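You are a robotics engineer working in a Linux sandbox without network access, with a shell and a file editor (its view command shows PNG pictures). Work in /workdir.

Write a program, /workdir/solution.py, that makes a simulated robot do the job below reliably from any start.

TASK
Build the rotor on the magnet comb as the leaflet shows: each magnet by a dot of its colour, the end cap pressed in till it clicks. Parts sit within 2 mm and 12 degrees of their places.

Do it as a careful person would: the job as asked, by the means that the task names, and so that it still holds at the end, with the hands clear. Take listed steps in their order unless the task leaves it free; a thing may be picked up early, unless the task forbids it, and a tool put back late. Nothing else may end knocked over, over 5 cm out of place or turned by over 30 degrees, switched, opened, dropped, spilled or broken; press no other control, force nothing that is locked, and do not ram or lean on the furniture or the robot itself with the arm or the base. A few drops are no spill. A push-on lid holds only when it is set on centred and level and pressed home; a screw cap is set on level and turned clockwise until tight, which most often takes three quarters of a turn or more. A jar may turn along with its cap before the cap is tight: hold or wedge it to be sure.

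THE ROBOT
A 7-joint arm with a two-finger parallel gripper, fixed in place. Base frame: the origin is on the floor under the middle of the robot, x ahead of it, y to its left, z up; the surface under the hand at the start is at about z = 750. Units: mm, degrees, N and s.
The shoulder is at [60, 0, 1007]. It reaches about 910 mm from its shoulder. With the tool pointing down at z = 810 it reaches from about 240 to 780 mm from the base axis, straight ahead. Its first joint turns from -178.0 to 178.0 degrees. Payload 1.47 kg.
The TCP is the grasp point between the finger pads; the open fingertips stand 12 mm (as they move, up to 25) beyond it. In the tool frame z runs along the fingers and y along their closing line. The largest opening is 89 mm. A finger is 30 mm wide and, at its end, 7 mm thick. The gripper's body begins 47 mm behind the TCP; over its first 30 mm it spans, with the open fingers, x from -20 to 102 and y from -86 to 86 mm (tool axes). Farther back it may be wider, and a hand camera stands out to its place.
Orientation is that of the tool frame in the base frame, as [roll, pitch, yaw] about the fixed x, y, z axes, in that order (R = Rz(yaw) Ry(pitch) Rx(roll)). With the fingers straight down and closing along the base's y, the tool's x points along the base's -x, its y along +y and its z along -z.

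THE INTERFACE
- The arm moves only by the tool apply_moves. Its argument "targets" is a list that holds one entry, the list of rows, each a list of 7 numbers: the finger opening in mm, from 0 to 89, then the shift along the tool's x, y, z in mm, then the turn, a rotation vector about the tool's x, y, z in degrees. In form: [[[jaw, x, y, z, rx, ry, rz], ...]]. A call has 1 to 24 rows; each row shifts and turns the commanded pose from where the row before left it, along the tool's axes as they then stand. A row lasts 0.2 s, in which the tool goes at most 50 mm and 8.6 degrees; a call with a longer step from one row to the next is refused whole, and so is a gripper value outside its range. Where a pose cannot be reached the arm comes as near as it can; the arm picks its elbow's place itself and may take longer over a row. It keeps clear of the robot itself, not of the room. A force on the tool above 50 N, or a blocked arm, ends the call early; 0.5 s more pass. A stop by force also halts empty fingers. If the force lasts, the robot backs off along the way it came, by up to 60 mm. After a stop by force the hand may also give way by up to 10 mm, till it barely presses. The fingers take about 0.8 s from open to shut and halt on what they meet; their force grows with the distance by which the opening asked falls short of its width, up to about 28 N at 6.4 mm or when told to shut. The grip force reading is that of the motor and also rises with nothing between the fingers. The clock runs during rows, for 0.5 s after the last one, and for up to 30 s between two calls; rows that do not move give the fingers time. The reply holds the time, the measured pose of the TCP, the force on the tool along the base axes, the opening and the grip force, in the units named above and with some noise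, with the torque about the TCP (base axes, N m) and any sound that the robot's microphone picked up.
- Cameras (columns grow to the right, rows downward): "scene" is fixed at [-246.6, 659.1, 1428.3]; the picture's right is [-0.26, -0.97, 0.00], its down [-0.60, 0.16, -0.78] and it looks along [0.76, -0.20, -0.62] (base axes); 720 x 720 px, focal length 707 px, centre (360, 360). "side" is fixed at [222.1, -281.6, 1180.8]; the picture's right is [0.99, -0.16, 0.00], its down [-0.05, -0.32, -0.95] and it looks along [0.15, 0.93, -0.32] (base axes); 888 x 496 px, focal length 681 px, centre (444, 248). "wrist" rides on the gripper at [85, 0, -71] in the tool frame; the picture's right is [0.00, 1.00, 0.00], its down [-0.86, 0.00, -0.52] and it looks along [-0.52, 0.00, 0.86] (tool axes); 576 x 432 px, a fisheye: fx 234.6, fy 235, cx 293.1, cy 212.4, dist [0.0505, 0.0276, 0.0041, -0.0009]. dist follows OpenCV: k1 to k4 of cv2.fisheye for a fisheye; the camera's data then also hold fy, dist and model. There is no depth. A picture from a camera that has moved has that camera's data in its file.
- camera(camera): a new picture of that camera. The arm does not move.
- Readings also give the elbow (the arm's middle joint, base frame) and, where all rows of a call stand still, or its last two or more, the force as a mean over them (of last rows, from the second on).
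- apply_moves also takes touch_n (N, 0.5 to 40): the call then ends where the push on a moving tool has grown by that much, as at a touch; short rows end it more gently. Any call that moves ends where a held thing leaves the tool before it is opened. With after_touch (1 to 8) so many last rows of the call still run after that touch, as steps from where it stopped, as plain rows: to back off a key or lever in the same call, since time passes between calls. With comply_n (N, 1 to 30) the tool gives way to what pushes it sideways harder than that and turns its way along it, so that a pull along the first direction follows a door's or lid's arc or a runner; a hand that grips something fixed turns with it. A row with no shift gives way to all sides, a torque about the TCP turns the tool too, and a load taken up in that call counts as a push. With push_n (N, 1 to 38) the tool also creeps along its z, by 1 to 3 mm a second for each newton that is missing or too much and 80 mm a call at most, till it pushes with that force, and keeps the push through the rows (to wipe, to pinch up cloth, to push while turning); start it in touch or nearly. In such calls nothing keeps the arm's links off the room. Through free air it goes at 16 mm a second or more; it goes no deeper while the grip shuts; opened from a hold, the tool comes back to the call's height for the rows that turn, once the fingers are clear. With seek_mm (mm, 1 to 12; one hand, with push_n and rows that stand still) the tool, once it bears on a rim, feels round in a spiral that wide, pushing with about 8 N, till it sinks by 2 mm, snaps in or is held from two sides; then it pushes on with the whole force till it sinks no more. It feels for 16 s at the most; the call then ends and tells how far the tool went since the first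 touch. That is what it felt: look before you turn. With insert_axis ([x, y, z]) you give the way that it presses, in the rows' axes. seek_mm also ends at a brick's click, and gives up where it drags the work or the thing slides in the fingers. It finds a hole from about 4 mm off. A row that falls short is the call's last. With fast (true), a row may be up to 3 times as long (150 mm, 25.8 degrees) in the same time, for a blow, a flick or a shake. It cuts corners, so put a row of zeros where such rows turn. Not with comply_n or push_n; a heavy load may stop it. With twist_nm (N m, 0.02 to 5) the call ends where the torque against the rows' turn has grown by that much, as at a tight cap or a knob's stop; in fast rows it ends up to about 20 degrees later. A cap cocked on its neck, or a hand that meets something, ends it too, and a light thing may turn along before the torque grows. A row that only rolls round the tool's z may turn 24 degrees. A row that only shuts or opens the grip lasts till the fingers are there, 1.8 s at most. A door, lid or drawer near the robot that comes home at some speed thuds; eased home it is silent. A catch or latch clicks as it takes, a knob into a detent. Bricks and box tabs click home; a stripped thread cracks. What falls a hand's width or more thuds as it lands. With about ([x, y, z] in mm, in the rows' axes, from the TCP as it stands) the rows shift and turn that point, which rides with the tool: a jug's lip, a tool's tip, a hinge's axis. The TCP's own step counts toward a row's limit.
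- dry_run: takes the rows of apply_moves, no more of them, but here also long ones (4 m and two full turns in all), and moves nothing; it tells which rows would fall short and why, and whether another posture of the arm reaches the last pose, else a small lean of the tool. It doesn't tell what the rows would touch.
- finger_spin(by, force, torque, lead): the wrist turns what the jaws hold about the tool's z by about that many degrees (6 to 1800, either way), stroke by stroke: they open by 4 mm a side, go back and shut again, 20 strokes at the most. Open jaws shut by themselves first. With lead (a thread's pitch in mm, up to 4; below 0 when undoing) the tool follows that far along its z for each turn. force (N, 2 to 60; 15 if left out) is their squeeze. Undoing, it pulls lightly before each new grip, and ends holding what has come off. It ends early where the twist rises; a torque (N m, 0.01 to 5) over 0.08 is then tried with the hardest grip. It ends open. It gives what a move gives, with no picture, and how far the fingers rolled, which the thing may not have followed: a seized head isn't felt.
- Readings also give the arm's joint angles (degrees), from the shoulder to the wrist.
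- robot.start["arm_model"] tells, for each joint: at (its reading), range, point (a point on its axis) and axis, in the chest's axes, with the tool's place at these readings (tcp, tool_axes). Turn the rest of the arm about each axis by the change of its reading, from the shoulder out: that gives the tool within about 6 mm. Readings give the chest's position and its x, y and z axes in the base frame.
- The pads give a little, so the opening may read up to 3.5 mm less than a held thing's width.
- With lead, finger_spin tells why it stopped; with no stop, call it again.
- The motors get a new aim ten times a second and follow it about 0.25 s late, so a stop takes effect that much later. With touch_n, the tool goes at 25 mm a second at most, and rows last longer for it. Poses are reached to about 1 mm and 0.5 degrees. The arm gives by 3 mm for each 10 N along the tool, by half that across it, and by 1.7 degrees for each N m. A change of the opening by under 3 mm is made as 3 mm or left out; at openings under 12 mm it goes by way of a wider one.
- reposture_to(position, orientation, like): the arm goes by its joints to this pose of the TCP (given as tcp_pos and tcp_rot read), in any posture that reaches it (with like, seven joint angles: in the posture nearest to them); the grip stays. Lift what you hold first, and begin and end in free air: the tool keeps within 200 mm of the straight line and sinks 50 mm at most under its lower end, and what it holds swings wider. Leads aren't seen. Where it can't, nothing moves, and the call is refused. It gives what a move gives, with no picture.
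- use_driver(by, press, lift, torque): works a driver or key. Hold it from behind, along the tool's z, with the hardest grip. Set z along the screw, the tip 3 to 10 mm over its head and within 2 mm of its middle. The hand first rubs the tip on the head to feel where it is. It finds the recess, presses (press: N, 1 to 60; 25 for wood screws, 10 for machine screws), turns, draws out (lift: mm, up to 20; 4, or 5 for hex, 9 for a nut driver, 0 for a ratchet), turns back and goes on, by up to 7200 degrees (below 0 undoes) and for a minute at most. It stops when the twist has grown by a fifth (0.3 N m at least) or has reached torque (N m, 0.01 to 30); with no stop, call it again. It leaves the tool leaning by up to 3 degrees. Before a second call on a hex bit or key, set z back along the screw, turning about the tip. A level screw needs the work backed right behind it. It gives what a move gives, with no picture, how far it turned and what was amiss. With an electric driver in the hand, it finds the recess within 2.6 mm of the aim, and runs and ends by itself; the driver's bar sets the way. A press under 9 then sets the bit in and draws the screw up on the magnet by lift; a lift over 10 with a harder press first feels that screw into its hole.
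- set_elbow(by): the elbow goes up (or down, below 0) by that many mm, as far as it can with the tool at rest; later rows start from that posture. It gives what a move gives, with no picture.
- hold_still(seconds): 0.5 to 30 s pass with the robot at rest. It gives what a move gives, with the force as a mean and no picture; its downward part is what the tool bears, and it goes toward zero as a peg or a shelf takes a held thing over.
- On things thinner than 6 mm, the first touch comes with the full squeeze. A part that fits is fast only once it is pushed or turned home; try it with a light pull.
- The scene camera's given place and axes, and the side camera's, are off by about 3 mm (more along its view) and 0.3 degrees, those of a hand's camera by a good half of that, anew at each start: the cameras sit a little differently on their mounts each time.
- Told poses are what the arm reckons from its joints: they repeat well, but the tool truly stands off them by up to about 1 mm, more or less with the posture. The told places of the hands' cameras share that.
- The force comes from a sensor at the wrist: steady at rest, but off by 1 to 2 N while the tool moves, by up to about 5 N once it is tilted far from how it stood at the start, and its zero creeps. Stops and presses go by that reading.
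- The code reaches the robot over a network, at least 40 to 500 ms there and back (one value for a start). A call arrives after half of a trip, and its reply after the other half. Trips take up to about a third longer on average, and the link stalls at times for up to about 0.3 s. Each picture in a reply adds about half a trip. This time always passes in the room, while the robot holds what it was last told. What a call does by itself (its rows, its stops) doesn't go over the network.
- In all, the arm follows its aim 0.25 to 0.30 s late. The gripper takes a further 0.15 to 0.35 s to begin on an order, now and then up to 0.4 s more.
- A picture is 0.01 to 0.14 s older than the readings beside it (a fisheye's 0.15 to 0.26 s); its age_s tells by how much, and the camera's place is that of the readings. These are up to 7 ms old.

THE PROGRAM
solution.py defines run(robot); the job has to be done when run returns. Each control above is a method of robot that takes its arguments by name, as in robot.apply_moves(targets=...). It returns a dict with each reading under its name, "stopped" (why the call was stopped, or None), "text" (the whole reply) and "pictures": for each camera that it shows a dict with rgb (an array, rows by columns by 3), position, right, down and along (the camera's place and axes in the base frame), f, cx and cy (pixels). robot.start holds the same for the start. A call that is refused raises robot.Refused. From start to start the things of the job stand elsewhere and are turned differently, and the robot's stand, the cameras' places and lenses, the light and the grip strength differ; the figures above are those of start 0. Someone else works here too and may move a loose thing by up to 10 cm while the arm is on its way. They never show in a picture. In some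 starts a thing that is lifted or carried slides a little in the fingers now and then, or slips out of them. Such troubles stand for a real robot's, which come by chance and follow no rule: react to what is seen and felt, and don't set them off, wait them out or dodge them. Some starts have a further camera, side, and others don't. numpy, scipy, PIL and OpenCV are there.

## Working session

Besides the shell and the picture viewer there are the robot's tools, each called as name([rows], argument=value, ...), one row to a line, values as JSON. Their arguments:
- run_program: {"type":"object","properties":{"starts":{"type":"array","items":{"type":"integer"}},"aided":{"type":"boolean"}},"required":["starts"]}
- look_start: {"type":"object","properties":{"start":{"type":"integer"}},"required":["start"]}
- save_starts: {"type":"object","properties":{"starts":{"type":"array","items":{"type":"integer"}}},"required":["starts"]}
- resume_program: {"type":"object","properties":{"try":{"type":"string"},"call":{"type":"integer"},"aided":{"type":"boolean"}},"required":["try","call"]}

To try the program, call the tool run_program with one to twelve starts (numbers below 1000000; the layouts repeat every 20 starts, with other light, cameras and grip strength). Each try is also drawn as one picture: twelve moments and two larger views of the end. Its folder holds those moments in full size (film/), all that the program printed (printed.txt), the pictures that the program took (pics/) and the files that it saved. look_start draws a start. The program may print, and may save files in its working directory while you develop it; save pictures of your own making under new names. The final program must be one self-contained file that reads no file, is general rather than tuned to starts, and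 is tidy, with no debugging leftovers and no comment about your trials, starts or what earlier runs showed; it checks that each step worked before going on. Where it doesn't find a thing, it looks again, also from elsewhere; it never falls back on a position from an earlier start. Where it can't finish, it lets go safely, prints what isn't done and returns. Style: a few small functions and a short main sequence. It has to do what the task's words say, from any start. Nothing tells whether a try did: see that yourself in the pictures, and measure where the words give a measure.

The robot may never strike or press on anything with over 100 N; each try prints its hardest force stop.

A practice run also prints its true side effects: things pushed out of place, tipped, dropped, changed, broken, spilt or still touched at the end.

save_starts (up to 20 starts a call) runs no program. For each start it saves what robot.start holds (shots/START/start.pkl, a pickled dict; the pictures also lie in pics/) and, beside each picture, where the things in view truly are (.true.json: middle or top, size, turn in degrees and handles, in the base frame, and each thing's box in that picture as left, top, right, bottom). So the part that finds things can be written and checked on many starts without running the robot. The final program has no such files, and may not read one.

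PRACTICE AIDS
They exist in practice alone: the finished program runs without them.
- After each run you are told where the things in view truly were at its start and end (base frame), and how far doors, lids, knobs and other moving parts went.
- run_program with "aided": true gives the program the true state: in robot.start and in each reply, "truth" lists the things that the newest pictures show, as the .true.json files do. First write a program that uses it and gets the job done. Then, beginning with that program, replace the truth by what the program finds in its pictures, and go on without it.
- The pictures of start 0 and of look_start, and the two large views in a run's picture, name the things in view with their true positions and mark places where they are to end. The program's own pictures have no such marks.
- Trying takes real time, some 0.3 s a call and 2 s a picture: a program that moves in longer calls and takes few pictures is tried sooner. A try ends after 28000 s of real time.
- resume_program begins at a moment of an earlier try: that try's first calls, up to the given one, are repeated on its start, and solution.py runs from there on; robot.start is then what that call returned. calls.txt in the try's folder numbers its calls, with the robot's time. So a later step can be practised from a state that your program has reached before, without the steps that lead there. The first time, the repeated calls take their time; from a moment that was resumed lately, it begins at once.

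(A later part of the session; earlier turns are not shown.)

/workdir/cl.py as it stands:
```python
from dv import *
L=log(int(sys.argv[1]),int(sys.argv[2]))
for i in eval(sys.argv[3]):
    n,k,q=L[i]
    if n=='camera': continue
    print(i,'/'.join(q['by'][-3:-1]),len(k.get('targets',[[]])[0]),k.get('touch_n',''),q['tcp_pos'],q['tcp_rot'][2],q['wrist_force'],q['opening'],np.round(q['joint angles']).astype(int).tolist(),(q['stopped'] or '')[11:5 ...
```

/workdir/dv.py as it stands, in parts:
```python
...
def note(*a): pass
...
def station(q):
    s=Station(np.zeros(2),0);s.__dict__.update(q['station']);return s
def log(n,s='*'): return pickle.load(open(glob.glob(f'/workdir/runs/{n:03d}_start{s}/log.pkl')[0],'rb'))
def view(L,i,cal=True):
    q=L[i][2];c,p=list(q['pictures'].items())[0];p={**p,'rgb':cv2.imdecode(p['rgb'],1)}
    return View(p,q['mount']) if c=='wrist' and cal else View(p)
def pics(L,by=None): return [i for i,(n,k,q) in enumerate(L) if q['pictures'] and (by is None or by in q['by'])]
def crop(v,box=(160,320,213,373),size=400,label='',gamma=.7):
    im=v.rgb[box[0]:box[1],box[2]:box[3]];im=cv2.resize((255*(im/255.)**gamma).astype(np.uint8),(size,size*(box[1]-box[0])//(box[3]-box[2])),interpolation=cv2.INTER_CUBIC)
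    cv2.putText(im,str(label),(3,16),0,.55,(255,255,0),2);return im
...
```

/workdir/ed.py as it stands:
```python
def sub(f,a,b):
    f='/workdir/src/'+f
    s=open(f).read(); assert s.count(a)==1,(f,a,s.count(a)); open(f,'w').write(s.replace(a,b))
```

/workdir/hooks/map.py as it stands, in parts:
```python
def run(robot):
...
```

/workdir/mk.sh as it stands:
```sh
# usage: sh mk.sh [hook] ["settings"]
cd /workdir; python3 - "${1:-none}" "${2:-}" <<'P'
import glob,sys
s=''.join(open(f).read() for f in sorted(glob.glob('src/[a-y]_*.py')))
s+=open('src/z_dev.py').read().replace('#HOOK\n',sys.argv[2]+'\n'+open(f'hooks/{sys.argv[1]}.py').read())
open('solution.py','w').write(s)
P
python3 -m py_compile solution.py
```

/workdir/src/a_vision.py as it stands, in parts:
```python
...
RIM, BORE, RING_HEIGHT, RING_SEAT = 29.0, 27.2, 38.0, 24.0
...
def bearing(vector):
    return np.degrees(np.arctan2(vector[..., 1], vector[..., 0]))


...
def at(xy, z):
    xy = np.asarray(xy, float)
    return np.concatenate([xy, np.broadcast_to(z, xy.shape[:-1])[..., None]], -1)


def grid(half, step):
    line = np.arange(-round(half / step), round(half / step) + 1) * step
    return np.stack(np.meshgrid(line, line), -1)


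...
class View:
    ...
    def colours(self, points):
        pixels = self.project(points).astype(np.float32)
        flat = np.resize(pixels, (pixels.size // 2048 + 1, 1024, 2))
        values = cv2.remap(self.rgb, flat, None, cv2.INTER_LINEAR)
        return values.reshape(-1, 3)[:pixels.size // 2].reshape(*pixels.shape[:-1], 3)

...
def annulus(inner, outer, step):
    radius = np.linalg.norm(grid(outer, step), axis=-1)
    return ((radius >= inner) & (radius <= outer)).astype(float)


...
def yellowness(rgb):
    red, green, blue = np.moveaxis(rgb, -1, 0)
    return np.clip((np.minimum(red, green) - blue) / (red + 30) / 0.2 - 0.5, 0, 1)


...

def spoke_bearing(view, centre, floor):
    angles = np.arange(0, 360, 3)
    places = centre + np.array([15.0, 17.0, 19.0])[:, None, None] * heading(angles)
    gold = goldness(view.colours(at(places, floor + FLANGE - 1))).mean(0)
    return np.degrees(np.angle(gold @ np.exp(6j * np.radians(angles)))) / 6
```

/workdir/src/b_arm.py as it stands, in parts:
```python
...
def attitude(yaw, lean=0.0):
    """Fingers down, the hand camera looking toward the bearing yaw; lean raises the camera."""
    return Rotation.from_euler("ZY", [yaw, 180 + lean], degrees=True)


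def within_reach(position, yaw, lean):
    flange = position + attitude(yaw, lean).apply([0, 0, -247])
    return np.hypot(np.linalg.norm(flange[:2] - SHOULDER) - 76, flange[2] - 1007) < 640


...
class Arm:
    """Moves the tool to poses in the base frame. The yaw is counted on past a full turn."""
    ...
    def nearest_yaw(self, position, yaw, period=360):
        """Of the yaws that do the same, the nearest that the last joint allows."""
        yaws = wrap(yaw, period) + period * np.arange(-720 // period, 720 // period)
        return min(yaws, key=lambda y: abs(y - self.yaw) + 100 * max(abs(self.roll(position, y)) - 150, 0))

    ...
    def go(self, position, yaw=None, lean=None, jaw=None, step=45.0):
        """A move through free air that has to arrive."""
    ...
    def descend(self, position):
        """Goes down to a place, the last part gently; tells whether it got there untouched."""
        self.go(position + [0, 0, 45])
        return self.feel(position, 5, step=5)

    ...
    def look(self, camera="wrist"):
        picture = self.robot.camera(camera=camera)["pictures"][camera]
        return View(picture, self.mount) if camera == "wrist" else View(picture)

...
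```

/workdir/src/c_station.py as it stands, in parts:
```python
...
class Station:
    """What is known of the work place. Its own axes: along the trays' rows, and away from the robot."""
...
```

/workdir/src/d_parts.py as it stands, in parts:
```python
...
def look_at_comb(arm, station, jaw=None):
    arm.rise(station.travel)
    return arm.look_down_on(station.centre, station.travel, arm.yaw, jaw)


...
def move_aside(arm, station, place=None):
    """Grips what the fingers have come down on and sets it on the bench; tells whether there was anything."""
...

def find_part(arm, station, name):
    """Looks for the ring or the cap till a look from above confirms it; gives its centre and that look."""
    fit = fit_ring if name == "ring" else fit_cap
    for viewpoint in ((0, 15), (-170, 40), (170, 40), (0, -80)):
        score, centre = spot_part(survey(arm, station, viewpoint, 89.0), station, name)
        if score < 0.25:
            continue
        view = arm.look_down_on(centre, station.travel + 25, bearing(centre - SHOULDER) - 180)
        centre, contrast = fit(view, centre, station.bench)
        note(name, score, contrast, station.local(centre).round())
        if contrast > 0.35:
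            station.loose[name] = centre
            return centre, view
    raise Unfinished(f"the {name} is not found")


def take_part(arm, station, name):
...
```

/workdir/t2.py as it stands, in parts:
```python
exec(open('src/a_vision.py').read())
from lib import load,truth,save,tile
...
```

run_program(starts=[1,16,12], aided=true)

```text
start 1: the program ran to its end; ended at 172 s after 107 calls; force stops 0; side effects: none; picture: runs/023_start1/film.png
truly, at the start (base frame, mm): steel rotor ring middle [385.0, 539.0, 769.0], turned -108.0 degrees; red magnet blank middle [266.0, 481.0, 772.0], turned -45.0 degrees; red magnet blank middle [285.0, 461.0, 772.0], turned -45.0 degrees; red magnet blank middle [305.0, 441.0, 772.0], turned -45.0 degrees; red magnet blank middle [325.0, 422.0, 772.0], turned -45.0 degrees; red magnet blank middle [307.0, 502.0, 772.0], turned -45.0 degrees; red magnet blank middle [326.0, 482.0, 772.0], turned -45.0 degrees; red magnet blank middle [346.0, 463.0, 772.0], turned -45.0 degrees; blue magnet blank middle [506.0, 241.0, 772.0], turned -45.0 degrees; blue magnet blank middle [526.0, 221.0, 772.0], turned -45.0 degrees; blue magnet blank middle [546.0, 201.0, 772.0], turned -45.0 degrees; blue magnet blank middle [566.0, 181.0, 772.0], turned -45.0 degrees; blue magnet blank middle [547.0, 262.0, 772.0], turned -45.0 degrees; blue magnet blank middle [567.0, 242.0, 772.0], turned -45.0 degrees; blue magnet blank middle [587.0, 222.0, 772.0], turned -45.0 degrees; spoked end cap middle [712.0, 274.0, 761.0], turned 65.0 degrees
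truly, at the end (base frame, mm): steel rotor ring middle [495.0, 410.0, 793.0], turned -122.0 degrees; red magnet blank middle [266.0, 481.0, 772.0], turned -45.0 degrees; red magnet blank middle [285.0, 461.0, 772.0], turned -45.0 degrees; red magnet blank middle [305.0, 441.0, 772.0], turned -45.0 degrees; red magnet blank middle [325.0, 422.0, 772.0], turned -45.0 degrees; red magnet blank middle [307.0, 502.0, 772.0], turned -45.0 degrees; red magnet blank middle [326.0, 482.0, 772.0], turned -45.0 degrees; red magnet blank middle [346.0, 463.0, 772.0], turned -45.0 degrees; blue magnet blank middle [506.0, 241.0, 772.0], turned -45.0 degrees; blue magnet blank middle [526.0, 221.0, 772.0], turned -45.0 degrees; blue magnet blank middle [546.0, 201.0, 772.0], turned -45.0 degrees; blue magnet blank middle [566.0, 181.0, 772.0], turned -45.0 degrees; blue magnet blank middle [547.0, 262.0, 772.0], turned -45.0 degrees; blue magnet blank middle [567.0, 242.0, 772.0], turned -45.0 degrees; blue magnet blank middle [587.0, 222.0, 772.0], turned -45.0 degrees; spoked end cap middle [495.0, 410.0, 818.0], turned -165.0 degrees
[66] DROPPED cap 38.65 [([90.0, 48.0], 761.0, 0)]
[92] HUB 0.2 True
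[98] HEARD snap
The rotor is built.
real 124

start 16: the program ran to its end; ended at 211 s after 120 calls; force stops 0; side effects: none; picture: runs/023_start16/film.png
truly, at the start (base frame, mm): steel rotor ring middle [361.0, -51.0, 769.0], turned 122.0 degrees; red magnet blank middle [378.0, 202.0, 772.0], turned -90.0 degrees; red magnet blank middle [378.0, 174.0, 772.0], turned -90.0 degrees; red magnet blank middle [378.0, 146.0, 772.0], turned -90.0 degrees; red magnet blank middle [378.0, 118.0, 772.0], turned -90.0 degrees; red magnet blank middle [422.0, 188.0, 772.0], turned -90.0 degrees; red magnet blank middle [422.0, 160.0, 772.0], turned -90.0 degrees; red magnet blank middle [422.0, 132.0, 772.0], turned -90.0 degrees; blue magnet blank middle [378.0, -138.0, 772.0], turned -90.0 degrees; blue magnet blank middle [378.0, -166.0, 772.0], turned -90.0 degrees; blue magnet blank middle [378.0, -194.0, 772.0], turned -90.0 degrees; blue magnet blank middle [378.0, -222.0, 772.0], turned -90.0 degrees; blue magnet blank middle [422.0, -152.0, 772.0], turned -90.0 degrees; blue magnet blank middle [422.0, -180.0, 772.0], turned -90.0 degrees; blue magnet blank middle [422.0, -208.0, 772.0], turned -90.0 degrees; spoked end cap middle [514.0, -180.0, 761.0], turned -29.0 degrees
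truly, at the end (base frame, mm): steel rotor ring middle [490.0, -10.0, 793.0], turned 171.0 degrees; red magnet blank middle [378.0, 202.0, 772.0], turned -90.0 degrees; red magnet blank middle [378.0, 174.0, 772.0], turned -90.0 degrees; red magnet blank middle [378.0, 146.0, 772.0], turned -90.0 degrees; red magnet blank middle [378.0, 118.0, 772.0], turned -90.0 degrees; red magnet blank middle [422.0, 188.0, 772.0], turned -90.0 degrees; red magnet blank middle [422.0, 160.0, 772.0], turned -90.0 degrees; red magnet blank middle [422.0, 132.0, 772.0], turned -90.0 degrees; blue magnet blank middle [378.0, -138.0, 772.0], turned -90.0 degrees; blue magnet blank middle [378.0, -166.0, 772.0], turned -90.0 degrees; blue magnet blank middle [378.0, -194.0, 772.0], turned -90.0 degrees; blue magnet blank middle [378.0, -222.0, 772.0], turned -90.0 degrees; blue magnet blank middle [422.0, -152.0, 772.0], turned -90.0 degrees; blue magnet blank middle [422.0, -180.0, 772.0], turned -90.0 degrees; blue magnet blank middle [422.0, -208.0, 772.0], turned -90.0 degrees; spoked end cap middle [490.0, -10.0, 818.0], turned 30.0 degrees
[66] DROPPED cap 40.6 [([77.0, 2.0], 768.0, 17)]
[81] ASIDE 20.4
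[109] HUB 0.2 True
[113] HEARD snap
The rotor is built.
real 144

start 12: the program ran to its end; ended at 145 s after 87 calls; force stops 0; side effects: none; picture: runs/023_start12/film.png
truly, at the start (base frame, mm): steel rotor ring middle [398.0, 333.0, 769.0], turned 16.0 degrees; red magnet blank middle [301.0, 516.0, 772.0], turned -45.0 degrees; red magnet blank middle [321.0, 497.0, 772.0], turned -45.0 degrees; red magnet blank middle [341.0, 477.0, 772.0], turned -45.0 degrees; red magnet blank middle [360.0, 457.0, 772.0], turned -45.0 degrees; red magnet blank middle [342.0, 538.0, 772.0], turned -45.0 degrees; red magnet blank middle [362.0, 518.0, 772.0], turned -45.0 degrees; red magnet blank middle [382.0, 498.0, 772.0], turned -45.0 degrees; blue magnet blank middle [542.0, 276.0, 772.0], turned -45.0 degrees; blue magnet blank middle [561.0, 256.0, 772.0], turned -45.0 degrees; blue magnet blank middle [581.0, 236.0, 772.0], turned -45.0 degrees; blue magnet blank middle [601.0, 217.0, 772.0], turned -45.0 degrees; blue magnet blank middle [583.0, 297.0, 772.0], turned -45.0 degrees; blue magnet blank middle [602.0, 277.0, 772.0], turned -45.0 degrees; blue magnet blank middle [622.0, 258.0, 772.0], turned -45.0 degrees; spoked end cap middle [645.0, 351.0, 761.0], turned 86.0 degrees
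truly, at the end (base frame, mm): steel rotor ring middle [530.0, 446.0, 793.0], turned 20.0 degrees; red magnet blank middle [301.0, 516.0, 772.0], turned -45.0 degrees; red magnet blank middle [321.0, 497.0, 772.0], turned -45.0 degrees; red magnet blank middle [341.0, 477.0, 772.0], turned -45.0 degrees; red magnet blank middle [360.0, 457.0, 772.0], turned -45.0 degrees; red magnet blank middle [342.0, 538.0, 772.0], turned -45.0 degrees; red magnet blank middle [362.0, 518.0, 772.0], turned -45.0 degrees; red magnet blank middle [382.0, 498.0, 772.0], turned -45.0 degrees; blue magnet blank middle [542.0, 276.0, 772.0], turned -45.0 degrees; blue magnet blank middle [561.0, 256.0, 772.0], turned -45.0 degrees; blue magnet blank middle [581.0, 236.0, 772.0], turned -45.0 degrees; blue magnet blank middle [601.0, 217.0, 772.0], turned -45.0 degrees; blue magnet blank middle [583.0, 297.0, 772.0], turned -45.0 degrees; blue magnet blank middle [602.0, 277.0, 772.0], turned -45.0 degrees; blue magnet blank middle [622.0, 258.0, 772.0], turned -45.0 degrees; spoked end cap middle [578.0, 438.0, 791.0], turned 96.0 degrees
[71] DROPPED cap 27.81 [([39.0, 29.0], 791.0, 73)]
Stopped, as the cap is not found. Not done: the end cap.
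real 95
```

```bash
cd /workdir; cat > /tmp/b.py <<'P'
import sys; sys.path.insert(0,'/workdir')
from dv import *
L=log(23,12); I=[i for i in pics(L) if i>=70]
print([(i,L[i][2]['by'][-4:-1]) for i in I])
ims=[crop(view(L,I[1]),(0,260,163,423),440,I[1],1),crop(view(L,I[2]),(0,200,193,393),440,I[2],1),crop(view(L,I[4]),(0,200,193,393),440,I[4],1)]
cv2.imwrite('v/a.png',np.hstack(ims)[...,::-1])
P
python3 /tmp/b.py; grep -h "lowered\|press\|HUB\|cap on" runs/023_start1/notes.txt runs/023_start16/notes.txt
```

```text
[(70, ['run', 'mount_cap', 'put_cap_on']), (74, ['mount_cap', 'look_at_comb', 'look_down_on']), (76, ['find_part', 'survey', 'look_down_on']), (78, ['take_part', 'find_part', 'look_down_on']), (80, ['find_part', 'survey', 'look_down_on']), (82, ['find_part', 'survey', 'look_down_on']), (84, ['find_part', 'survey', 'look_down_on'])]
[44] lowered [0. 0.] -24.9
[50] cap on 0.01 [ 0.77 -7.09] False
[70] cap on 0.01 [ 0.29 -7.09] False
[84] lowered [0. 0.] -1.2
[89] cap on 1.0 [0.88 0.53] False
[92] HUB 0.2 True
[93] press 855.7 [-0. -1.  6.]
[94] press 855.7 [-3. -3. 11.]
[95] press 855.6 [-4. -3. 15.]
[96] press 855.5 [-5. -4. 19.]
[97] press 855.4 [-5. -4. 24.]
[98] press 854.6 [-7. -5. 27.]
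[99] press 854.6 [ 2.  2. 10.]
[100] press 854.8 [2. 2. 6.]
[101] press 854.7 [1. 1. 4.]
[105] cap on 1.0 [-0.18  0.03] True
[45] lowered [0. 0.] -24.05
[51] cap on 0.01 [ 6.54 -2.72] False
[70] cap on 0.04 [  3.52 -15.95] False
[102] lowered [0. 0.] -1.05
[106] cap on 0.95 [0.19 0.19] False
[109] HUB 0.2 True
[110] press 855.1 [-2.  0.  6.]
[111] press 855.0 [-4. -1. 13.]
[112] press 854.9 [-6.  0. 19.]
[113] press 853.9 [-8.  0. 23.]
[114] press 854.0 [ 1. -0.  6.]
[115] press 854.1 [ 2. -1.  2.]
[118] cap on 0.95 [-0.14  0.37] True
```

View /workdir/v/a.png

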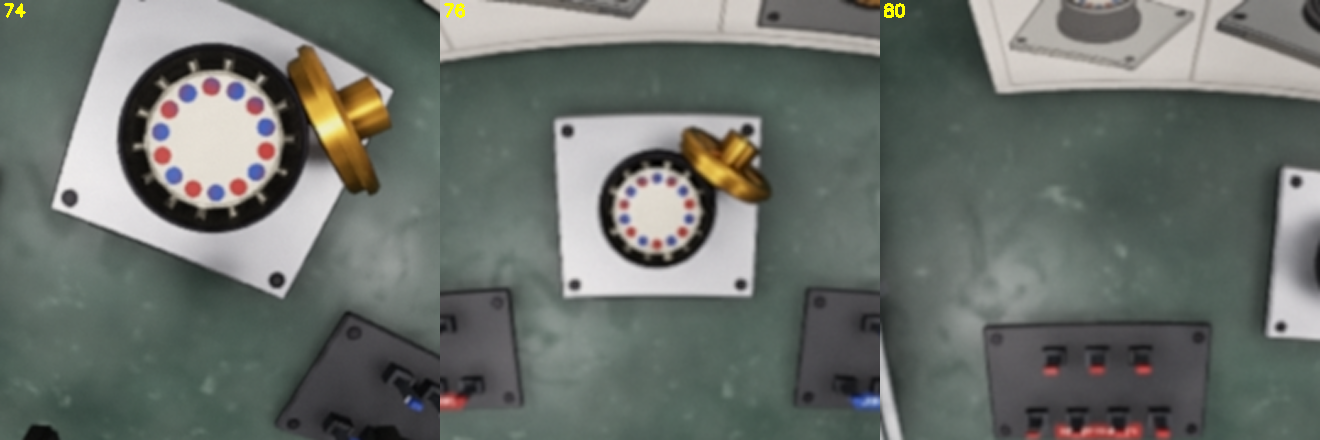

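```bash
cd /workdir; cat > /tmp/e.py <<'P'
import sys; sys.path.insert(0,'/workdir')
from ed import sub
sub('a_vision.py','''def spoke_bearing(''','''def gold_round(view, centre, height):
    """The places near the centre, 1 mm apart, that show the cap's colour."""
    places = centre + grid(75, 1.0)[annulus(0, 75, 1.0) > 0]
    return places[yellowness(view.colours(at(places, height))) > 0.5]


def spoke_bearing(''')
sub('d_parts.py','''def find_part(arm, station, name):
    """Looks for the ring or the cap till a look from above confirms it; gives its centre and that look."""
    fit = fit_ring if name == "ring" else fit_cap
    for viewpoint in ((0, 15), (-170, 40), (170, 40), (0, -80)):
''','''def clear_leaning_cap(arm, station):
    """Takes a cap that leans on the ring by its rim and lays it on the bench; tells whether one is seen there."""
    height = station.bench + 12 + RIM
    gold = gold_round(look_at_comb(arm, station), station.centre, height)
    note("GOLD", len(gold))
    if len(gold) < 400:
        return False
    middle = at(gold.mean(0), height)
    yaw = arm.nearest_yaw(middle, bearing(middle[:2] - station.centre))
    lean = max(lean for lean in (0, 10, 20, 30) if lean == 0 or within_reach(middle + [0, 0, 80], yaw, lean))
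    grip = middle - attitude(yaw, lean).apply([0, 0, 10])
    arm.go(at(grip[:2], station.travel), yaw, lean)
    arm.descend(grip)
    move_aside(arm, station)
    return True


def find_part(arm, station, name, tries=3):
    """Looks for the ring or the cap till a look from above confirms it; gives its centre and that look."""
    fit = fit_ring if name == "ring" else fit_cap
    for viewpoint in ((0, 15), (-170, 40), (170, 40), (0, -80)):
''')
sub('d_parts.py','''            return centre, view
    raise''','''            return centre, view
    if name == "cap" and tries and clear_leaning_cap(arm, station):
        return find_part(arm, station, name, tries - 1)
    raise''')
P
python3 /tmp/e.py; cat > hooks/cap.py <<'P'
import json
def _resume(robot, state):
    arm = Arm(robot); s = Station(np.zeros(2), 0); s.__dict__.update(pickle.loads(state)[0]); arm.mount = pickle.loads(state)[1]
    return arm, s
def learn_station(arm):
    s = Station(np.zeros(2), 0); d, arm.mount = pickle.loads(STATE); s.__dict__.update(d); return s
def mount_ring(arm, station): pass
def mount_magnets(arm, station, colour): pass
P
cat > rs.py <<'P'
# usage: rs.py run start index [hook] -> builds a resume program with the station known at that log index
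from dv import *
import subprocess
L=log(int(sys.argv[1]),int(sys.argv[2])); q=L[int(sys.argv[3])][2]
subprocess.run(['sh','mk.sh',(sys.argv[4:] or ['cap'])[0],'STATE='+repr(pickle.dumps((q['station'],q['mount'])))])
print('resume at call',int(sys.argv[3])+1)
P
python3 rs.py 23 12 72
```

```text
resume at call 73
```

resume_program(try="023_start12", call=73, aided=true)

```text
start 12: the program ran to its end; ended at 265 s after 79 calls; force stops 0; side effects: none; picture: runs/024_start12/film.png
truly, at the start (base frame, mm): steel rotor ring middle [398.0, 333.0, 769.0], turned 16.0 degrees; red magnet blank middle [301.0, 516.0, 772.0], turned -45.0 degrees; red magnet blank middle [321.0, 497.0, 772.0], turned -45.0 degrees; red magnet blank middle [341.0, 477.0, 772.0], turned -45.0 degrees; red magnet blank middle [360.0, 457.0, 772.0], turned -45.0 degrees; red magnet blank middle [342.0, 538.0, 772.0], turned -45.0 degrees; red magnet blank middle [362.0, 518.0, 772.0], turned -45.0 degrees; red magnet blank middle [382.0, 498.0, 772.0], turned -45.0 degrees; blue magnet blank middle [542.0, 276.0, 772.0], turned -45.0 degrees; blue magnet blank middle [561.0, 256.0, 772.0], turned -45.0 degrees; blue magnet blank middle [581.0, 236.0, 772.0], turned -45.0 degrees; blue magnet blank middle [601.0, 217.0, 772.0], turned -45.0 degrees; blue magnet blank middle [583.0, 297.0, 772.0], turned -45.0 degrees; blue magnet blank middle [602.0, 277.0, 772.0], turned -45.0 degrees; blue magnet blank middle [622.0, 258.0, 772.0], turned -45.0 degrees; spoked end cap middle [645.0, 351.0, 761.0], turned 86.0 degrees
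truly, at the end (base frame, mm): steel rotor ring middle [530.0, 446.0, 793.0], turned 19.0 degrees; red magnet blank middle [301.0, 516.0, 772.0], turned -45.0 degrees; red magnet blank middle [321.0, 497.0, 772.0], turned -45.0 degrees; red magnet blank middle [341.0, 477.0, 772.0], turned -45.0 degrees; red magnet blank middle [360.0, 457.0, 772.0], turned -45.0 degrees; red magnet blank middle [342.0, 538.0, 772.0], turned -45.0 degrees; red magnet blank middle [362.0, 518.0, 772.0], turned -45.0 degrees; red magnet blank middle [382.0, 498.0, 772.0], turned -45.0 degrees; blue magnet blank middle [542.0, 276.0, 772.0], turned -45.0 degrees; blue magnet blank middle [561.0, 256.0, 772.0], turned -45.0 degrees; blue magnet blank middle [581.0, 236.0, 772.0], turned -45.0 degrees; blue magnet blank middle [601.0, 217.0, 772.0], turned -45.0 degrees; blue magnet blank middle [583.0, 297.0, 772.0], turned -45.0 degrees; blue magnet blank middle [602.0, 277.0, 772.0], turned -45.0 degrees; blue magnet blank middle [622.0, 258.0, 772.0], turned -45.0 degrees; spoked end cap middle [530.0, 446.0, 818.0], turned -46.0 degrees
[14] GOLD 890
[21] ASIDE 56.1
[65] HUB 0.3 True
[70] HEARD snap
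The rotor is built.
real 96
```

```bash
cd /workdir; grep -H DROPPED runs/018_*/notes.txt | cut -c6-; python3 rs.py 18 $(ls -d runs/018_* | head -1 | sed 's/.*start//') 66
```

```text
018_start14/notes.txt:[64] DROPPED cap 37.54 [([73.0, 12.0], 761.0, 180)]
018_start17/notes.txt:[64] DROPPED cap 35.7 [([-21.0, -64.0], 761.0, 180)]
018_start18/notes.txt:[64] DROPPED cap 59.9 [([119.0, 26.0], 761.0, 0)]
018_start18/notes.txt:[82] DROPPED cap 40.04 [([97.0, 25.0], 761.0, 180)]
018_start3/notes.txt:[63] DROPPED cap 62.03 [([26.0, -75.0], 768.0, 16)]
018_start3/notes.txt:[99] DROPPED cap 14.54 [([5.0, -100.0], 761.0, 180)]
018_start9/notes.txt:[63] DROPPED cap 45.17 [([103.0, -31.0], 761.0, 180)]
resume at call 67
```

resume_program(try="018_start14", call=67, aided=true)

```text
start 14: the program ran to its end; ended at 313 s after 93 calls; force stops 0; side effects: none; picture: runs/025_start14/film.png
truly, at the start (base frame, mm): steel rotor ring middle [462.0, 531.0, 769.0], turned -42.0 degrees; red magnet blank middle [336.0, 481.0, 772.0], turned -45.0 degrees; red magnet blank middle [356.0, 461.0, 772.0], turned -45.0 degrees; red magnet blank middle [376.0, 441.0, 772.0], turned -45.0 degrees; red magnet blank middle [396.0, 422.0, 772.0], turned -45.0 degrees; red magnet blank middle [377.0, 502.0, 772.0], turned -45.0 degrees; red magnet blank middle [397.0, 482.0, 772.0], turned -45.0 degrees; red magnet blank middle [417.0, 463.0, 772.0], turned -45.0 degrees; blue magnet blank middle [577.0, 241.0, 772.0], turned -45.0 degrees; blue magnet blank middle [597.0, 221.0, 772.0], turned -45.0 degrees; blue magnet blank middle [617.0, 201.0, 772.0], turned -45.0 degrees; blue magnet blank middle [636.0, 181.0, 772.0], turned -45.0 degrees; blue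 magnet blank middle [618.0, 262.0, 772.0], turned -45.0 degrees; blue magnet blank middle [638.0, 242.0, 772.0], turned -45.0 degrees; blue magnet blank middle [658.0, 222.0, 772.0], turned -45.0 degrees; spoked end cap middle [723.0, 267.0, 761.0], turned 48.0 degrees
truly, at the end (base frame, mm): steel rotor ring middle [565.0, 410.0, 793.0], turned -46.0 degrees; red magnet blank middle [336.0, 481.0, 772.0], turned -45.0 degrees; red magnet blank middle [356.0, 461.0, 772.0], turned -45.0 degrees; red magnet blank middle [376.0, 441.0, 772.0], turned -45.0 degrees; red magnet blank middle [396.0, 422.0, 772.0], turned -45.0 degrees; red magnet blank middle [377.0, 502.0, 772.0], turned -45.0 degrees; red magnet blank middle [397.0, 482.0, 772.0], turned -45.0 degrees; red magnet blank middle [417.0, 463.0, 772.0], turned -45.0 degrees; blue magnet blank middle [577.0, 241.0, 772.0], turned -45.0 degrees; blue magnet blank middle [597.0, 221.0, 772.0], turned -45.0 degrees; blue magnet blank middle [617.0, 201.0, 772.0], turned -45.0 degrees; blue magnet blank middle [636.0, 181.0, 772.0], turned -45.0 degrees; blue magnet blank middle [618.0, 262.0, 772.0], turned -45.0 degrees; blue magnet blank middle [638.0, 242.0, 772.0], turned -45.0 degrees; blue magnet blank middle [658.0, 222.0, 772.0], turned -45.0 degrees; spoked end cap middle [565.0, 410.0, 818.0], turned -46.0 degrees
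[13] ASIDE 0.0
[13] TURN [75.11 12.38] -inf
[20] ASIDE 57.6
[40] ASIDE 0.0
[40] TURN [  40.93 -182.78] 14.67
[81] HUB 0.1 True
[85] HEARD snap
The rotor is built.
real 123
```

```bash
cd /workdir; grep -h "Ground\|Stood\|lowered\|STOP" runs/025_start14/notes.txt; python3 cl.py 25 14 "range(40,58)" | cut -c1-150; sh mk.sh parts "SEED=3;NEAR=3;FAR=-36;DROPS={'ring':0,'cap':2}"
```

```text
[49] lowered [0. 0.] -1.16
[51] Ground 2.84 57.6
[56] Stood -5.52 [-0.1  0.7 -0.2] [65.8, 42.7, -21.8, 97.4, -19.7, 73.3, -40.3]
[73] lowered [0. 0.] -1.35
40 go/move 10  [465.6, 240.0, 950.3] 96.8 [0.0, 0.5, 0.2] 76.2 [90, 2, -60, 119, 2, 60, -68] 
41 straighten/move 2  [465.6, 240.0, 950.1] 96.7 [0.0, 0.5, 0.3] 76.2 [90, 2, -60, 118, 2, 60, -68] 
42 straighten/move 2  [465.9, 240.0, 950.2] 97.2 [-0.1, 0.6, 0.3] 76.2 [90, 3, -60, 118, 3, 61, -69] 
43 turn_cap_over/tip_over 0  [465.7, 240.2, 949.8] 97.2 [-0.1, 0.4, 0.3] 76.2 [34, 2, -4, 118, 0, 61, -66] 
44 go/move 12  [466.1, 240.1, 867.4] 96.7 [0.0, 0.1, 0.5] 76.2 [10, 23, -8, 128, 81, 82, -151] 
45 go/move 2  [466.4, 240.2, 839.6] 96.7 [0.2, 0.1, 0.9] 76.2 [10, 27, -8, 127, 82, 82, -154] 
46 feel/move 11 5 [465.9, 240.4, 793.5] 96.7 [0.2, 0.1, 0.6] 76.2 [9, 35, -7, 124, 83, 81, -159] 
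47 work_down/move 2  [465.8, 240.5, 793.6] 96.7 [0.0, 0.3, 0.7] 76.2 [9, 35, -7, 124, 83, 81, -159] 
48 feel/move 9 3 [466.5, 240.3, 781.1] 96.6 [-0.8, -0.7, 2.9] 76.2 [9, 37, -6, 123, 83, 80, -160] row 8: the force on the tool changed by
49 grip_on_ground/move 2  [466.4, 240.4, 782.2] 96.7 [0.1, 0.3, 0.7] 76.2 [9, 37, -6, 123, 83, 81, -160] 
50 grip_on_ground/grip 11  [465.9, 241.2, 782.1] 97.1 [-0.3, 0.4, 0.8] 57.6 [9, 37, -6, 123, 83, 81, -160] 
51 feel/move 6 8 [466.0, 240.9, 789.9] 97.2 [0.2, 0.4, 0.1] 57.6 [9, 36, -6, 124, 82, 81, -159] 
52 go/move 3  [466.3, 240.5, 814.3] 96.9 [0.0, 0.3, 0.3] 57.6 [9, 32, -7, 125, 82, 81, -157] 
53 go/move 18  [463.0, 264.6, 814.2] 96.8 [0.1, 0.3, -0.1] 57.6 [67, 39, -23, 97, -20, 77, -42] 
54 feel/move 24 1.5 [463.6, 264.7, 780.4] 96.8 [-0.1, 0.2, -0.3] 57.6 [66, 42, -22, 97, -20, 74, -40] 
55 feel/move 3 1.5 [463.5, 264.5, 777.0] 96.8 [-0.1, 0.7, -0.2] 57.6 [66, 43, -22, 97, -20, 73, -40] 
56 tip_over/set_jaw 2  [463.4, 264.5, 777.1] 96.8 [-0.2, 0.8, 0.2] 87.7 [66, 43, -22, 97, -20, 73, -40] 
57 go/move 6  [462.7, 264.8, 867.7] 96.7 [0.0, 0.6, -0.1] 87.7 [69, 34, -25, 96, -21, 83, -44] 
```

run_program(starts=[16,3,0,7,13,10], aided=true)

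```text
start 16: the program ran to its end; ended at 147 s after 85 calls; force stops 0; side effects: none; picture: runs/026_start16/film.png
truly, at the start (base frame, mm): steel rotor ring middle [361.0, -51.0, 769.0], turned 122.0 degrees; red magnet blank middle [378.0, 202.0, 772.0], turned -90.0 degrees; red magnet blank middle [378.0, 174.0, 772.0], turned -90.0 degrees; red magnet blank middle [378.0, 146.0, 772.0], turned -90.0 degrees; red magnet blank middle [378.0, 118.0, 772.0], turned -90.0 degrees; red magnet blank middle [422.0, 188.0, 772.0], turned -90.0 degrees; red magnet blank middle [422.0, 160.0, 772.0], turned -90.0 degrees; red magnet blank middle [422.0, 132.0, 772.0], turned -90.0 degrees; blue magnet blank middle [378.0, -138.0, 772.0], turned -90.0 degrees; blue magnet blank middle [378.0, -166.0, 772.0], turned -90.0 degrees; blue magnet blank middle [378.0, -194.0, 772.0], turned -90.0 degrees; blue magnet blank middle [378.0, -222.0, 772.0], turned -90.0 degrees; blue magnet blank middle [422.0, -152.0, 772.0], turned -90.0 degrees; blue magnet blank middle [422.0, -180.0, 772.0], turned -90.0 degrees; blue magnet blank middle [422.0, -208.0, 772.0], turned -90.0 degrees; spoked end cap middle [514.0, -180.0, 761.0], turned -29.0 degrees
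truly, at the end (base frame, mm): steel rotor ring middle [490.0, -10.0, 793.0], turned 171.0 degrees; red magnet blank middle [378.0, 202.0, 772.0], turned -90.0 degrees; red magnet blank middle [378.0, 174.0, 772.0], turned -90.0 degrees; red magnet blank middle [378.0, 146.0, 772.0], turned -90.0 degrees; red magnet blank middle [378.0, 118.0, 772.0], turned -90.0 degrees; red magnet blank middle [422.0, 188.0, 772.0], turned -90.0 degrees; red magnet blank middle [422.0, 160.0, 772.0], turned -90.0 degrees; red magnet blank middle [422.0, 132.0, 772.0], turned -90.0 degrees; blue magnet blank middle [378.0, -138.0, 772.0], turned -90.0 degrees; blue magnet blank middle [378.0, -166.0, 772.0], turned -90.0 degrees; blue magnet blank middle [378.0, -194.0, 772.0], turned -90.0 degrees; blue magnet blank middle [378.0, -222.0, 772.0], turned -90.0 degrees; blue magnet blank middle [422.0, -152.0, 772.0], turned -90.0 degrees; blue magnet blank middle [422.0, -180.0, 772.0], turned -90.0 degrees; blue magnet blank middle [422.0, -208.0, 772.0], turned -90.0 degrees; spoked end cap middle [490.0, -10.0, 818.0], turned 27.0 degrees
[67] DROPPED cap 5.47 [([-1.0, 0.0], 819.0, 0)]
[74] HUB 0.3 True
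[78] HEARD snap
The rotor is built.
real 109

start 3: the program ran to its end; ended at 434 s after 231 calls; force stops 0; side effects: none; picture: runs/026_start3/film.png
truly, at the start (base frame, mm): steel rotor ring middle [493.0, 342.0, 769.0], turned 25.0 degrees; red magnet blank middle [124.0, 481.0, 772.0], turned -45.0 degrees; red magnet blank middle [144.0, 461.0, 772.0], turned -45.0 degrees; red magnet blank middle [164.0, 441.0, 772.0], turned -45.0 degrees; red magnet blank middle [184.0, 422.0, 772.0], turned -45.0 degrees; red magnet blank middle [165.0, 502.0, 772.0], turned -45.0 degrees; red magnet blank middle [185.0, 482.0, 772.0], turned -45.0 degrees; red magnet blank middle [205.0, 463.0, 772.0], turned -45.0 degrees; blue magnet blank middle [365.0, 241.0, 772.0], turned -45.0 degrees; blue magnet blank middle [385.0, 221.0, 772.0], turned -45.0 degrees; blue magnet blank middle [404.0, 201.0, 772.0], turned -45.0 degrees; blue magnet blank middle [424.0, 181.0, 772.0], turned -45.0 degrees; blue magnet blank middle [406.0, 262.0, 772.0], turned -45.0 degrees; blue magnet blank middle [426.0, 242.0, 772.0], turned -45.0 degrees; blue magnet blank middle [445.0, 222.0, 772.0], turned -45.0 degrees; spoked end cap middle [280.0, 305.0, 761.0], turned -162.0 degrees
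truly, at the end (base frame, mm): steel rotor ring middle [353.0, 410.0, 793.0], turned -170.0 degrees; red magnet blank middle [124.0, 481.0, 772.0], turned -45.0 degrees; red magnet blank middle [144.0, 461.0, 772.0], turned -45.0 degrees; red magnet blank middle [164.0, 441.0, 772.0], turned -45.0 degrees; red magnet blank middle [184.0, 422.0, 772.0], turned -45.0 degrees; red magnet blank middle [165.0, 502.0, 772.0], turned -45.0 degrees; red magnet blank middle [185.0, 482.0, 772.0], turned -45.0 degrees; red magnet blank middle [205.0, 463.0, 772.0], turned -45.0 degrees; blue magnet blank middle [365.0, 241.0, 772.0], turned -45.0 degrees; blue magnet blank middle [385.0, 221.0, 772.0], turned -45.0 degrees; blue magnet blank middle [404.0, 201.0, 772.0], turned -45.0 degrees; blue magnet blank middle [424.0, 181.0, 772.0], turned -45.0 degrees; blue magnet blank middle [406.0, 262.0, 772.0], turned -45.0 degrees; blue magnet blank middle [426.0, 242.0, 772.0], turned -45.0 degrees; blue magnet blank middle [445.0, 222.0, 772.0], turned -45.0 degrees; spoked end cap middle [353.0, 410.0, 818.0], turned -45.0 degrees
[65] DROPPED cap 34.35 [([15.0, -66.0], 761.0, 180)]
[80] ASIDE 0.0
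[80] TURN [ 17.63 -65.62] -11.08
[87] ASIDE 57.6
[100] MOVED [-15.12 -16.  ] 0.0
[116] ASIDE 0.0
[116] TURN [  18.31 -186.57] 3.99
[123] ASIDE 57.9
[139] ASIDE 0.0
[139] TURN [ -42.19 -180.74] 16.93
[173] DROPPED cap 4.27 [([1.0, 1.0], 821.0, 6)]
[180] HUB 2.7 False
[188] ASIDE 20.0
[218] HUB 0.4 True
[223] HEARD snap
The rotor is built.
real 272

start 0: the program ran to its end; ended at 494 s after 227 calls; force stops 0; side effects: none; picture: runs/026_start0/film.png
truly, at the start (base frame, mm): steel rotor ring middle [318.0, 694.0, 769.0], turned -74.0 degrees; red magnet blank middle [230.0, 587.0, 772.0], turned -45.0 degrees; red magnet blank middle [250.0, 567.0, 772.0], turned -45.0 degrees; red magnet blank middle [270.0, 547.0, 772.0], turned -45.0 degrees; red magnet blank middle [290.0, 528.0, 772.0], turned -45.0 degrees; red magnet blank middle [271.0, 608.0, 772.0], turned -45.0 degrees; red magnet blank middle [291.0, 588.0, 772.0], turned -45.0 degrees; red magnet blank middle [311.0, 569.0, 772.0], turned -45.0 degrees; blue magnet blank middle [471.0, 347.0, 772.0], turned -45.0 degrees; blue magnet blank middle [491.0, 327.0, 772.0], turned -45.0 degrees; blue magnet blank middle [510.0, 307.0, 772.0], turned -45.0 degrees; blue magnet blank middle [530.0, 287.0, 772.0], turned -45.0 degrees; blue magnet blank middle [512.0, 368.0, 772.0], turned -45.0 degrees; blue magnet blank middle [532.0, 348.0, 772.0], turned -45.0 degrees; blue magnet blank middle [551.0, 328.0, 772.0], turned -45.0 degrees; spoked end cap middle [628.0, 401.0, 761.0], turned 132.0 degrees
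truly, at the end (base frame, mm): steel rotor ring middle [459.0, 516.0, 793.0], turned -108.0 degrees; red magnet blank middle [230.0, 587.0, 772.0], turned -45.0 degrees; red magnet blank middle [250.0, 567.0, 772.0], turned -45.0 degrees; red magnet blank middle [270.0, 547.0, 772.0], turned -45.0 degrees; red magnet blank middle [290.0, 528.0, 772.0], turned -45.0 degrees; red magnet blank middle [271.0, 608.0, 772.0], turned -45.0 degrees; red magnet blank middle [291.0, 588.0, 772.0], turned -45.0 degrees; red magnet blank middle [311.0, 569.0, 772.0], turned -45.0 degrees; blue magnet blank middle [471.0, 347.0, 772.0], turned -45.0 degrees; blue magnet blank middle [491.0, 327.0, 772.0], turned -45.0 degrees; blue magnet blank middle [510.0, 307.0, 772.0], turned -45.0 degrees; blue magnet blank middle [530.0, 287.0, 772.0], turned -45.0 degrees; blue magnet blank middle [512.0, 368.0, 772.0], turned -45.0 degrees; blue magnet blank middle [532.0, 348.0, 772.0], turned -45.0 degrees; blue magnet blank middle [551.0, 328.0, 772.0], turned -45.0 degrees; spoked end cap middle [459.0, 516.0, 818.0], turned 14.0 degrees
[65] DROPPED cap 12.0 [([74.0, 17.0], 761.0, 180)]
[80] ASIDE 0.0
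[80] TURN [73.73 15.36] -inf
[87] ASIDE 57.6
[103] ASIDE 0.0
[103] TURN [ -45.92 -175.65] 8.93
[137] DROPPED cap 13.67 [([-11.0, -97.0], 761.0, 180)]
[152] ASIDE 0.0
[152] TURN [-12.37 -93.91] -11.94
[159] ASIDE 58.0
[175] ASIDE 0.0
[175] TURN [ -43.74 -183.16] 14.66
[215] HUB 0.3 True
[219] HEARD snap
The rotor is built.
real 292

start 7: the program ran to its end; ended at 322 s after 194 calls; force stops 0; side effects: none; picture: runs/026_start7/film.png
truly, at the start (base frame, mm): steel rotor ring middle [370.0, 504.0, 769.0], turned 128.0 degrees; red magnet blank middle [231.0, 445.0, 772.0], turned -45.0 degrees; red magnet blank middle [250.0, 426.0, 772.0], turned -45.0 degrees; red magnet blank middle [270.0, 406.0, 772.0], turned -45.0 degrees; red magnet blank middle [290.0, 386.0, 772.0], turned -45.0 degrees; red magnet blank middle [272.0, 467.0, 772.0], turned -45.0 degrees; red magnet blank middle [291.0, 447.0, 772.0], turned -45.0 degrees; red magnet blank middle [311.0, 427.0, 772.0], turned -45.0 degrees; blue magnet blank middle [471.0, 205.0, 772.0], turned -45.0 degrees; blue magnet blank middle [491.0, 185.0, 772.0], turned -45.0 degrees; blue magnet blank middle [511.0, 165.0, 772.0], turned -45.0 degrees; blue magnet blank middle [530.0, 146.0, 772.0], turned -45.0 degrees; blue magnet blank middle [512.0, 226.0, 772.0], turned -45.0 degrees; blue magnet blank middle [532.0, 206.0, 772.0], turned -45.0 degrees; blue magnet blank middle [552.0, 187.0, 772.0], turned -45.0 degrees; spoked end cap middle [323.0, 277.0, 761.0], turned 77.0 degrees
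truly, at the end (base frame, mm): steel rotor ring middle [459.0, 375.0, 793.0], turned 84.0 degrees; red magnet blank middle [231.0, 445.0, 772.0], turned -45.0 degrees; red magnet blank middle [250.0, 426.0, 772.0], turned -45.0 degrees; red magnet blank middle [270.0, 406.0, 772.0], turned -45.0 degrees; red magnet blank middle [290.0, 386.0, 772.0], turned -45.0 degrees; red magnet blank middle [272.0, 467.0, 772.0], turned -45.0 degrees; red magnet blank middle [291.0, 447.0, 772.0], turned -45.0 degrees; red magnet blank middle [311.0, 427.0, 772.0], turned -45.0 degrees; blue magnet blank middle [471.0, 205.0, 772.0], turned -45.0 degrees; blue magnet blank middle [491.0, 185.0, 772.0], turned -45.0 degrees; blue magnet blank middle [511.0, 165.0, 772.0], turned -45.0 degrees; blue magnet blank middle [530.0, 146.0, 772.0], turned -45.0 degrees; blue magnet blank middle [512.0, 226.0, 772.0], turned -45.0 degrees; blue magnet blank middle [532.0, 206.0, 772.0], turned -45.0 degrees; blue magnet blank middle [552.0, 187.0, 772.0], turned -45.0 degrees; spoked end cap middle [459.0, 375.0, 818.0], turned -105.0 degrees
[65] DROPPED cap 7.1 [([-1.0, -5.0], 823.0, 12)]
[72] HUB 5.2 False
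[80] ASIDE 20.0
[104] DROPPED cap 29.25 [([-24.0, -65.0], 761.0, 180)]
[119] ASIDE 0.0
[119] TURN [-22.18 -65.67] -13.54
[126] ASIDE 58.0
[142] ASIDE 0.0
[142] TURN [ -45.89 -177.73] 12.03
[182] HUB 0.4 True
[186] HEARD snap
The rotor is built.
real 219

start 13: the program ran to its end; ended at 342 s after 203 calls; force stops 0; side effects: none; picture: runs/026_start13/film.png
truly, at the start (base frame, mm): steel rotor ring middle [348.0, -160.0, 769.0], turned -163.0 degrees; red magnet blank middle [378.0, 52.0, 772.0], turned -90.0 degrees; red magnet blank middle [378.0, 24.0, 772.0], turned -90.0 degrees; red magnet blank middle [378.0, -4.0, 772.0], turned -90.0 degrees; red magnet blank middle [378.0, -32.0, 772.0], turned -90.0 degrees; red magnet blank middle [422.0, 38.0, 772.0], turned -90.0 degrees; red magnet blank middle [422.0, 10.0, 772.0], turned -90.0 degrees; red magnet blank middle [422.0, -18.0, 772.0], turned -90.0 degrees; blue magnet blank middle [378.0, -288.0, 772.0], turned -90.0 degrees; blue magnet blank middle [378.0, -316.0, 772.0], turned -90.0 degrees; blue magnet blank middle [378.0, -344.0, 772.0], turned -90.0 degrees; blue magnet blank middle [378.0, -372.0, 772.0], turned -90.0 degrees; blue magnet blank middle [422.0, -302.0, 772.0], turned -90.0 degrees; blue magnet blank middle [422.0, -330.0, 772.0], turned -90.0 degrees; blue magnet blank middle [422.0, -358.0, 772.0], turned -90.0 degrees; spoked end cap middle [524.0, -382.0, 761.0], turned -24.0 degrees
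truly, at the end (base frame, mm): steel rotor ring middle [490.0, -160.0, 793.0], turned -133.0 degrees; red magnet blank middle [378.0, 52.0, 772.0], turned -90.0 degrees; red magnet blank middle [378.0, 24.0, 772.0], turned -90.0 degrees; red magnet blank middle [378.0, -4.0, 772.0], turned -90.0 degrees; red magnet blank middle [378.0, -32.0, 772.0], turned -90.0 degrees; red magnet blank middle [422.0, 38.0, 772.0], turned -90.0 degrees; red magnet blank middle [422.0, 10.0, 772.0], turned -90.0 degrees; red magnet blank middle [422.0, -18.0, 772.0], turned -90.0 degrees; blue magnet blank middle [378.0, -288.0, 772.0], turned -90.0 degrees; blue magnet blank middle [378.0, -316.0, 772.0], turned -90.0 degrees; blue magnet blank middle [378.0, -344.0, 772.0], turned -90.0 degrees; blue magnet blank middle [378.0, -372.0, 772.0], turned -90.0 degrees; blue magnet blank middle [422.0, -302.0, 772.0], turned -90.0 degrees; blue magnet blank middle [422.0, -330.0, 772.0], turned -90.0 degrees; blue magnet blank middle [422.0, -358.0, 772.0], turned -90.0 degrees; spoked end cap middle [490.0, -160.0, 818.0], turned 90.0 degrees
[66] DROPPED cap 14.34 [([46.0, 6.0], 791.0, 75)]
[80] GOLD 953
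[87] ASIDE 57.6
[109] DROPPED cap 27.01 [([-6.0, -66.0], 761.0, 180)]
[124] ASIDE 0.0
[124] TURN [ -3.71 -65.34] -13.75
[131] ASIDE 58.0
[151] ASIDE 0.0
[151] TURN [  91.8  -180.88] 9.88
[191] HUB 0.3 True
[195] HEARD snap
The rotor is built.
real 225

start 10: the program ran to its end; ended at 336 s after 192 calls; force stops 0; side effects: none; picture: runs/026_start10/film.png
truly, at the start (base frame, mm): steel rotor ring middle [379.0, 505.0, 769.0], turned -140.0 degrees; red magnet blank middle [266.0, 410.0, 772.0], turned -45.0 degrees; red magnet blank middle [286.0, 390.0, 772.0], turned -45.0 degrees; red magnet blank middle [305.0, 371.0, 772.0], turned -45.0 degrees; red magnet blank middle [325.0, 351.0, 772.0], turned -45.0 degrees; red magnet blank middle [307.0, 431.0, 772.0], turned -45.0 degrees; red magnet blank middle [327.0, 412.0, 772.0], turned -45.0 degrees; red magnet blank middle [346.0, 392.0, 772.0], turned -45.0 degrees; blue magnet blank middle [506.0, 170.0, 772.0], turned -45.0 degrees; blue magnet blank middle [526.0, 150.0, 772.0], turned -45.0 degrees; blue magnet blank middle [546.0, 130.0, 772.0], turned -45.0 degrees; blue magnet blank middle [566.0, 111.0, 772.0], turned -45.0 degrees; blue magnet blank middle [547.0, 191.0, 772.0], turned -45.0 degrees; blue magnet blank middle [567.0, 171.0, 772.0], turned -45.0 degrees; blue magnet blank middle [587.0, 152.0, 772.0], turned -45.0 degrees; spoked end cap middle [412.0, 260.0, 761.0], turned 99.0 degrees
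truly, at the end (base frame, mm): steel rotor ring middle [495.0, 339.0, 793.0], turned 71.0 degrees; red magnet blank middle [266.0, 410.0, 772.0], turned -45.0 degrees; red magnet blank middle [286.0, 390.0, 772.0], turned -45.0 degrees; red magnet blank middle [305.0, 371.0, 772.0], turned -45.0 degrees; red magnet blank middle [325.0, 351.0, 772.0], turned -45.0 degrees; red magnet blank middle [307.0, 431.0, 772.0], turned -45.0 degrees; red magnet blank middle [327.0, 412.0, 772.0], turned -45.0 degrees; red magnet blank middle [346.0, 392.0, 772.0], turned -45.0 degrees; blue magnet blank middle [506.0, 170.0, 772.0], turned -45.0 degrees; blue magnet blank middle [526.0, 150.0, 772.0], turned -45.0 degrees; blue magnet blank middle [546.0, 130.0, 772.0], turned -45.0 degrees; blue magnet blank middle [566.0, 111.0, 772.0], turned -45.0 degrees; blue magnet blank middle [547.0, 191.0, 772.0], turned -45.0 degrees; blue magnet blank middle [567.0, 171.0, 772.0], turned -45.0 degrees; blue magnet blank middle [587.0, 152.0, 772.0], turned -45.0 degrees; spoked end cap middle [495.0, 339.0, 818.0], turned -45.0 degrees
[65] DROPPED cap 11.88 [([-2.0, -27.0], 824.0, 0)]
[72] HUB -3.2 False
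[80] ASIDE 19.6
[104] DROPPED cap 27.99 [([0.0, -94.0], 761.0, 180)]
[119] ASIDE 0.0
[119] TURN [ -1.68 -93.55] -11.94
[126] ASIDE 58.0
[142] ASIDE 0.0
[142] TURN [  57.32 -179.94] 12.58
[182] HUB 0.4 True
[185] HEARD snap
The rotor is built.
real 222
```

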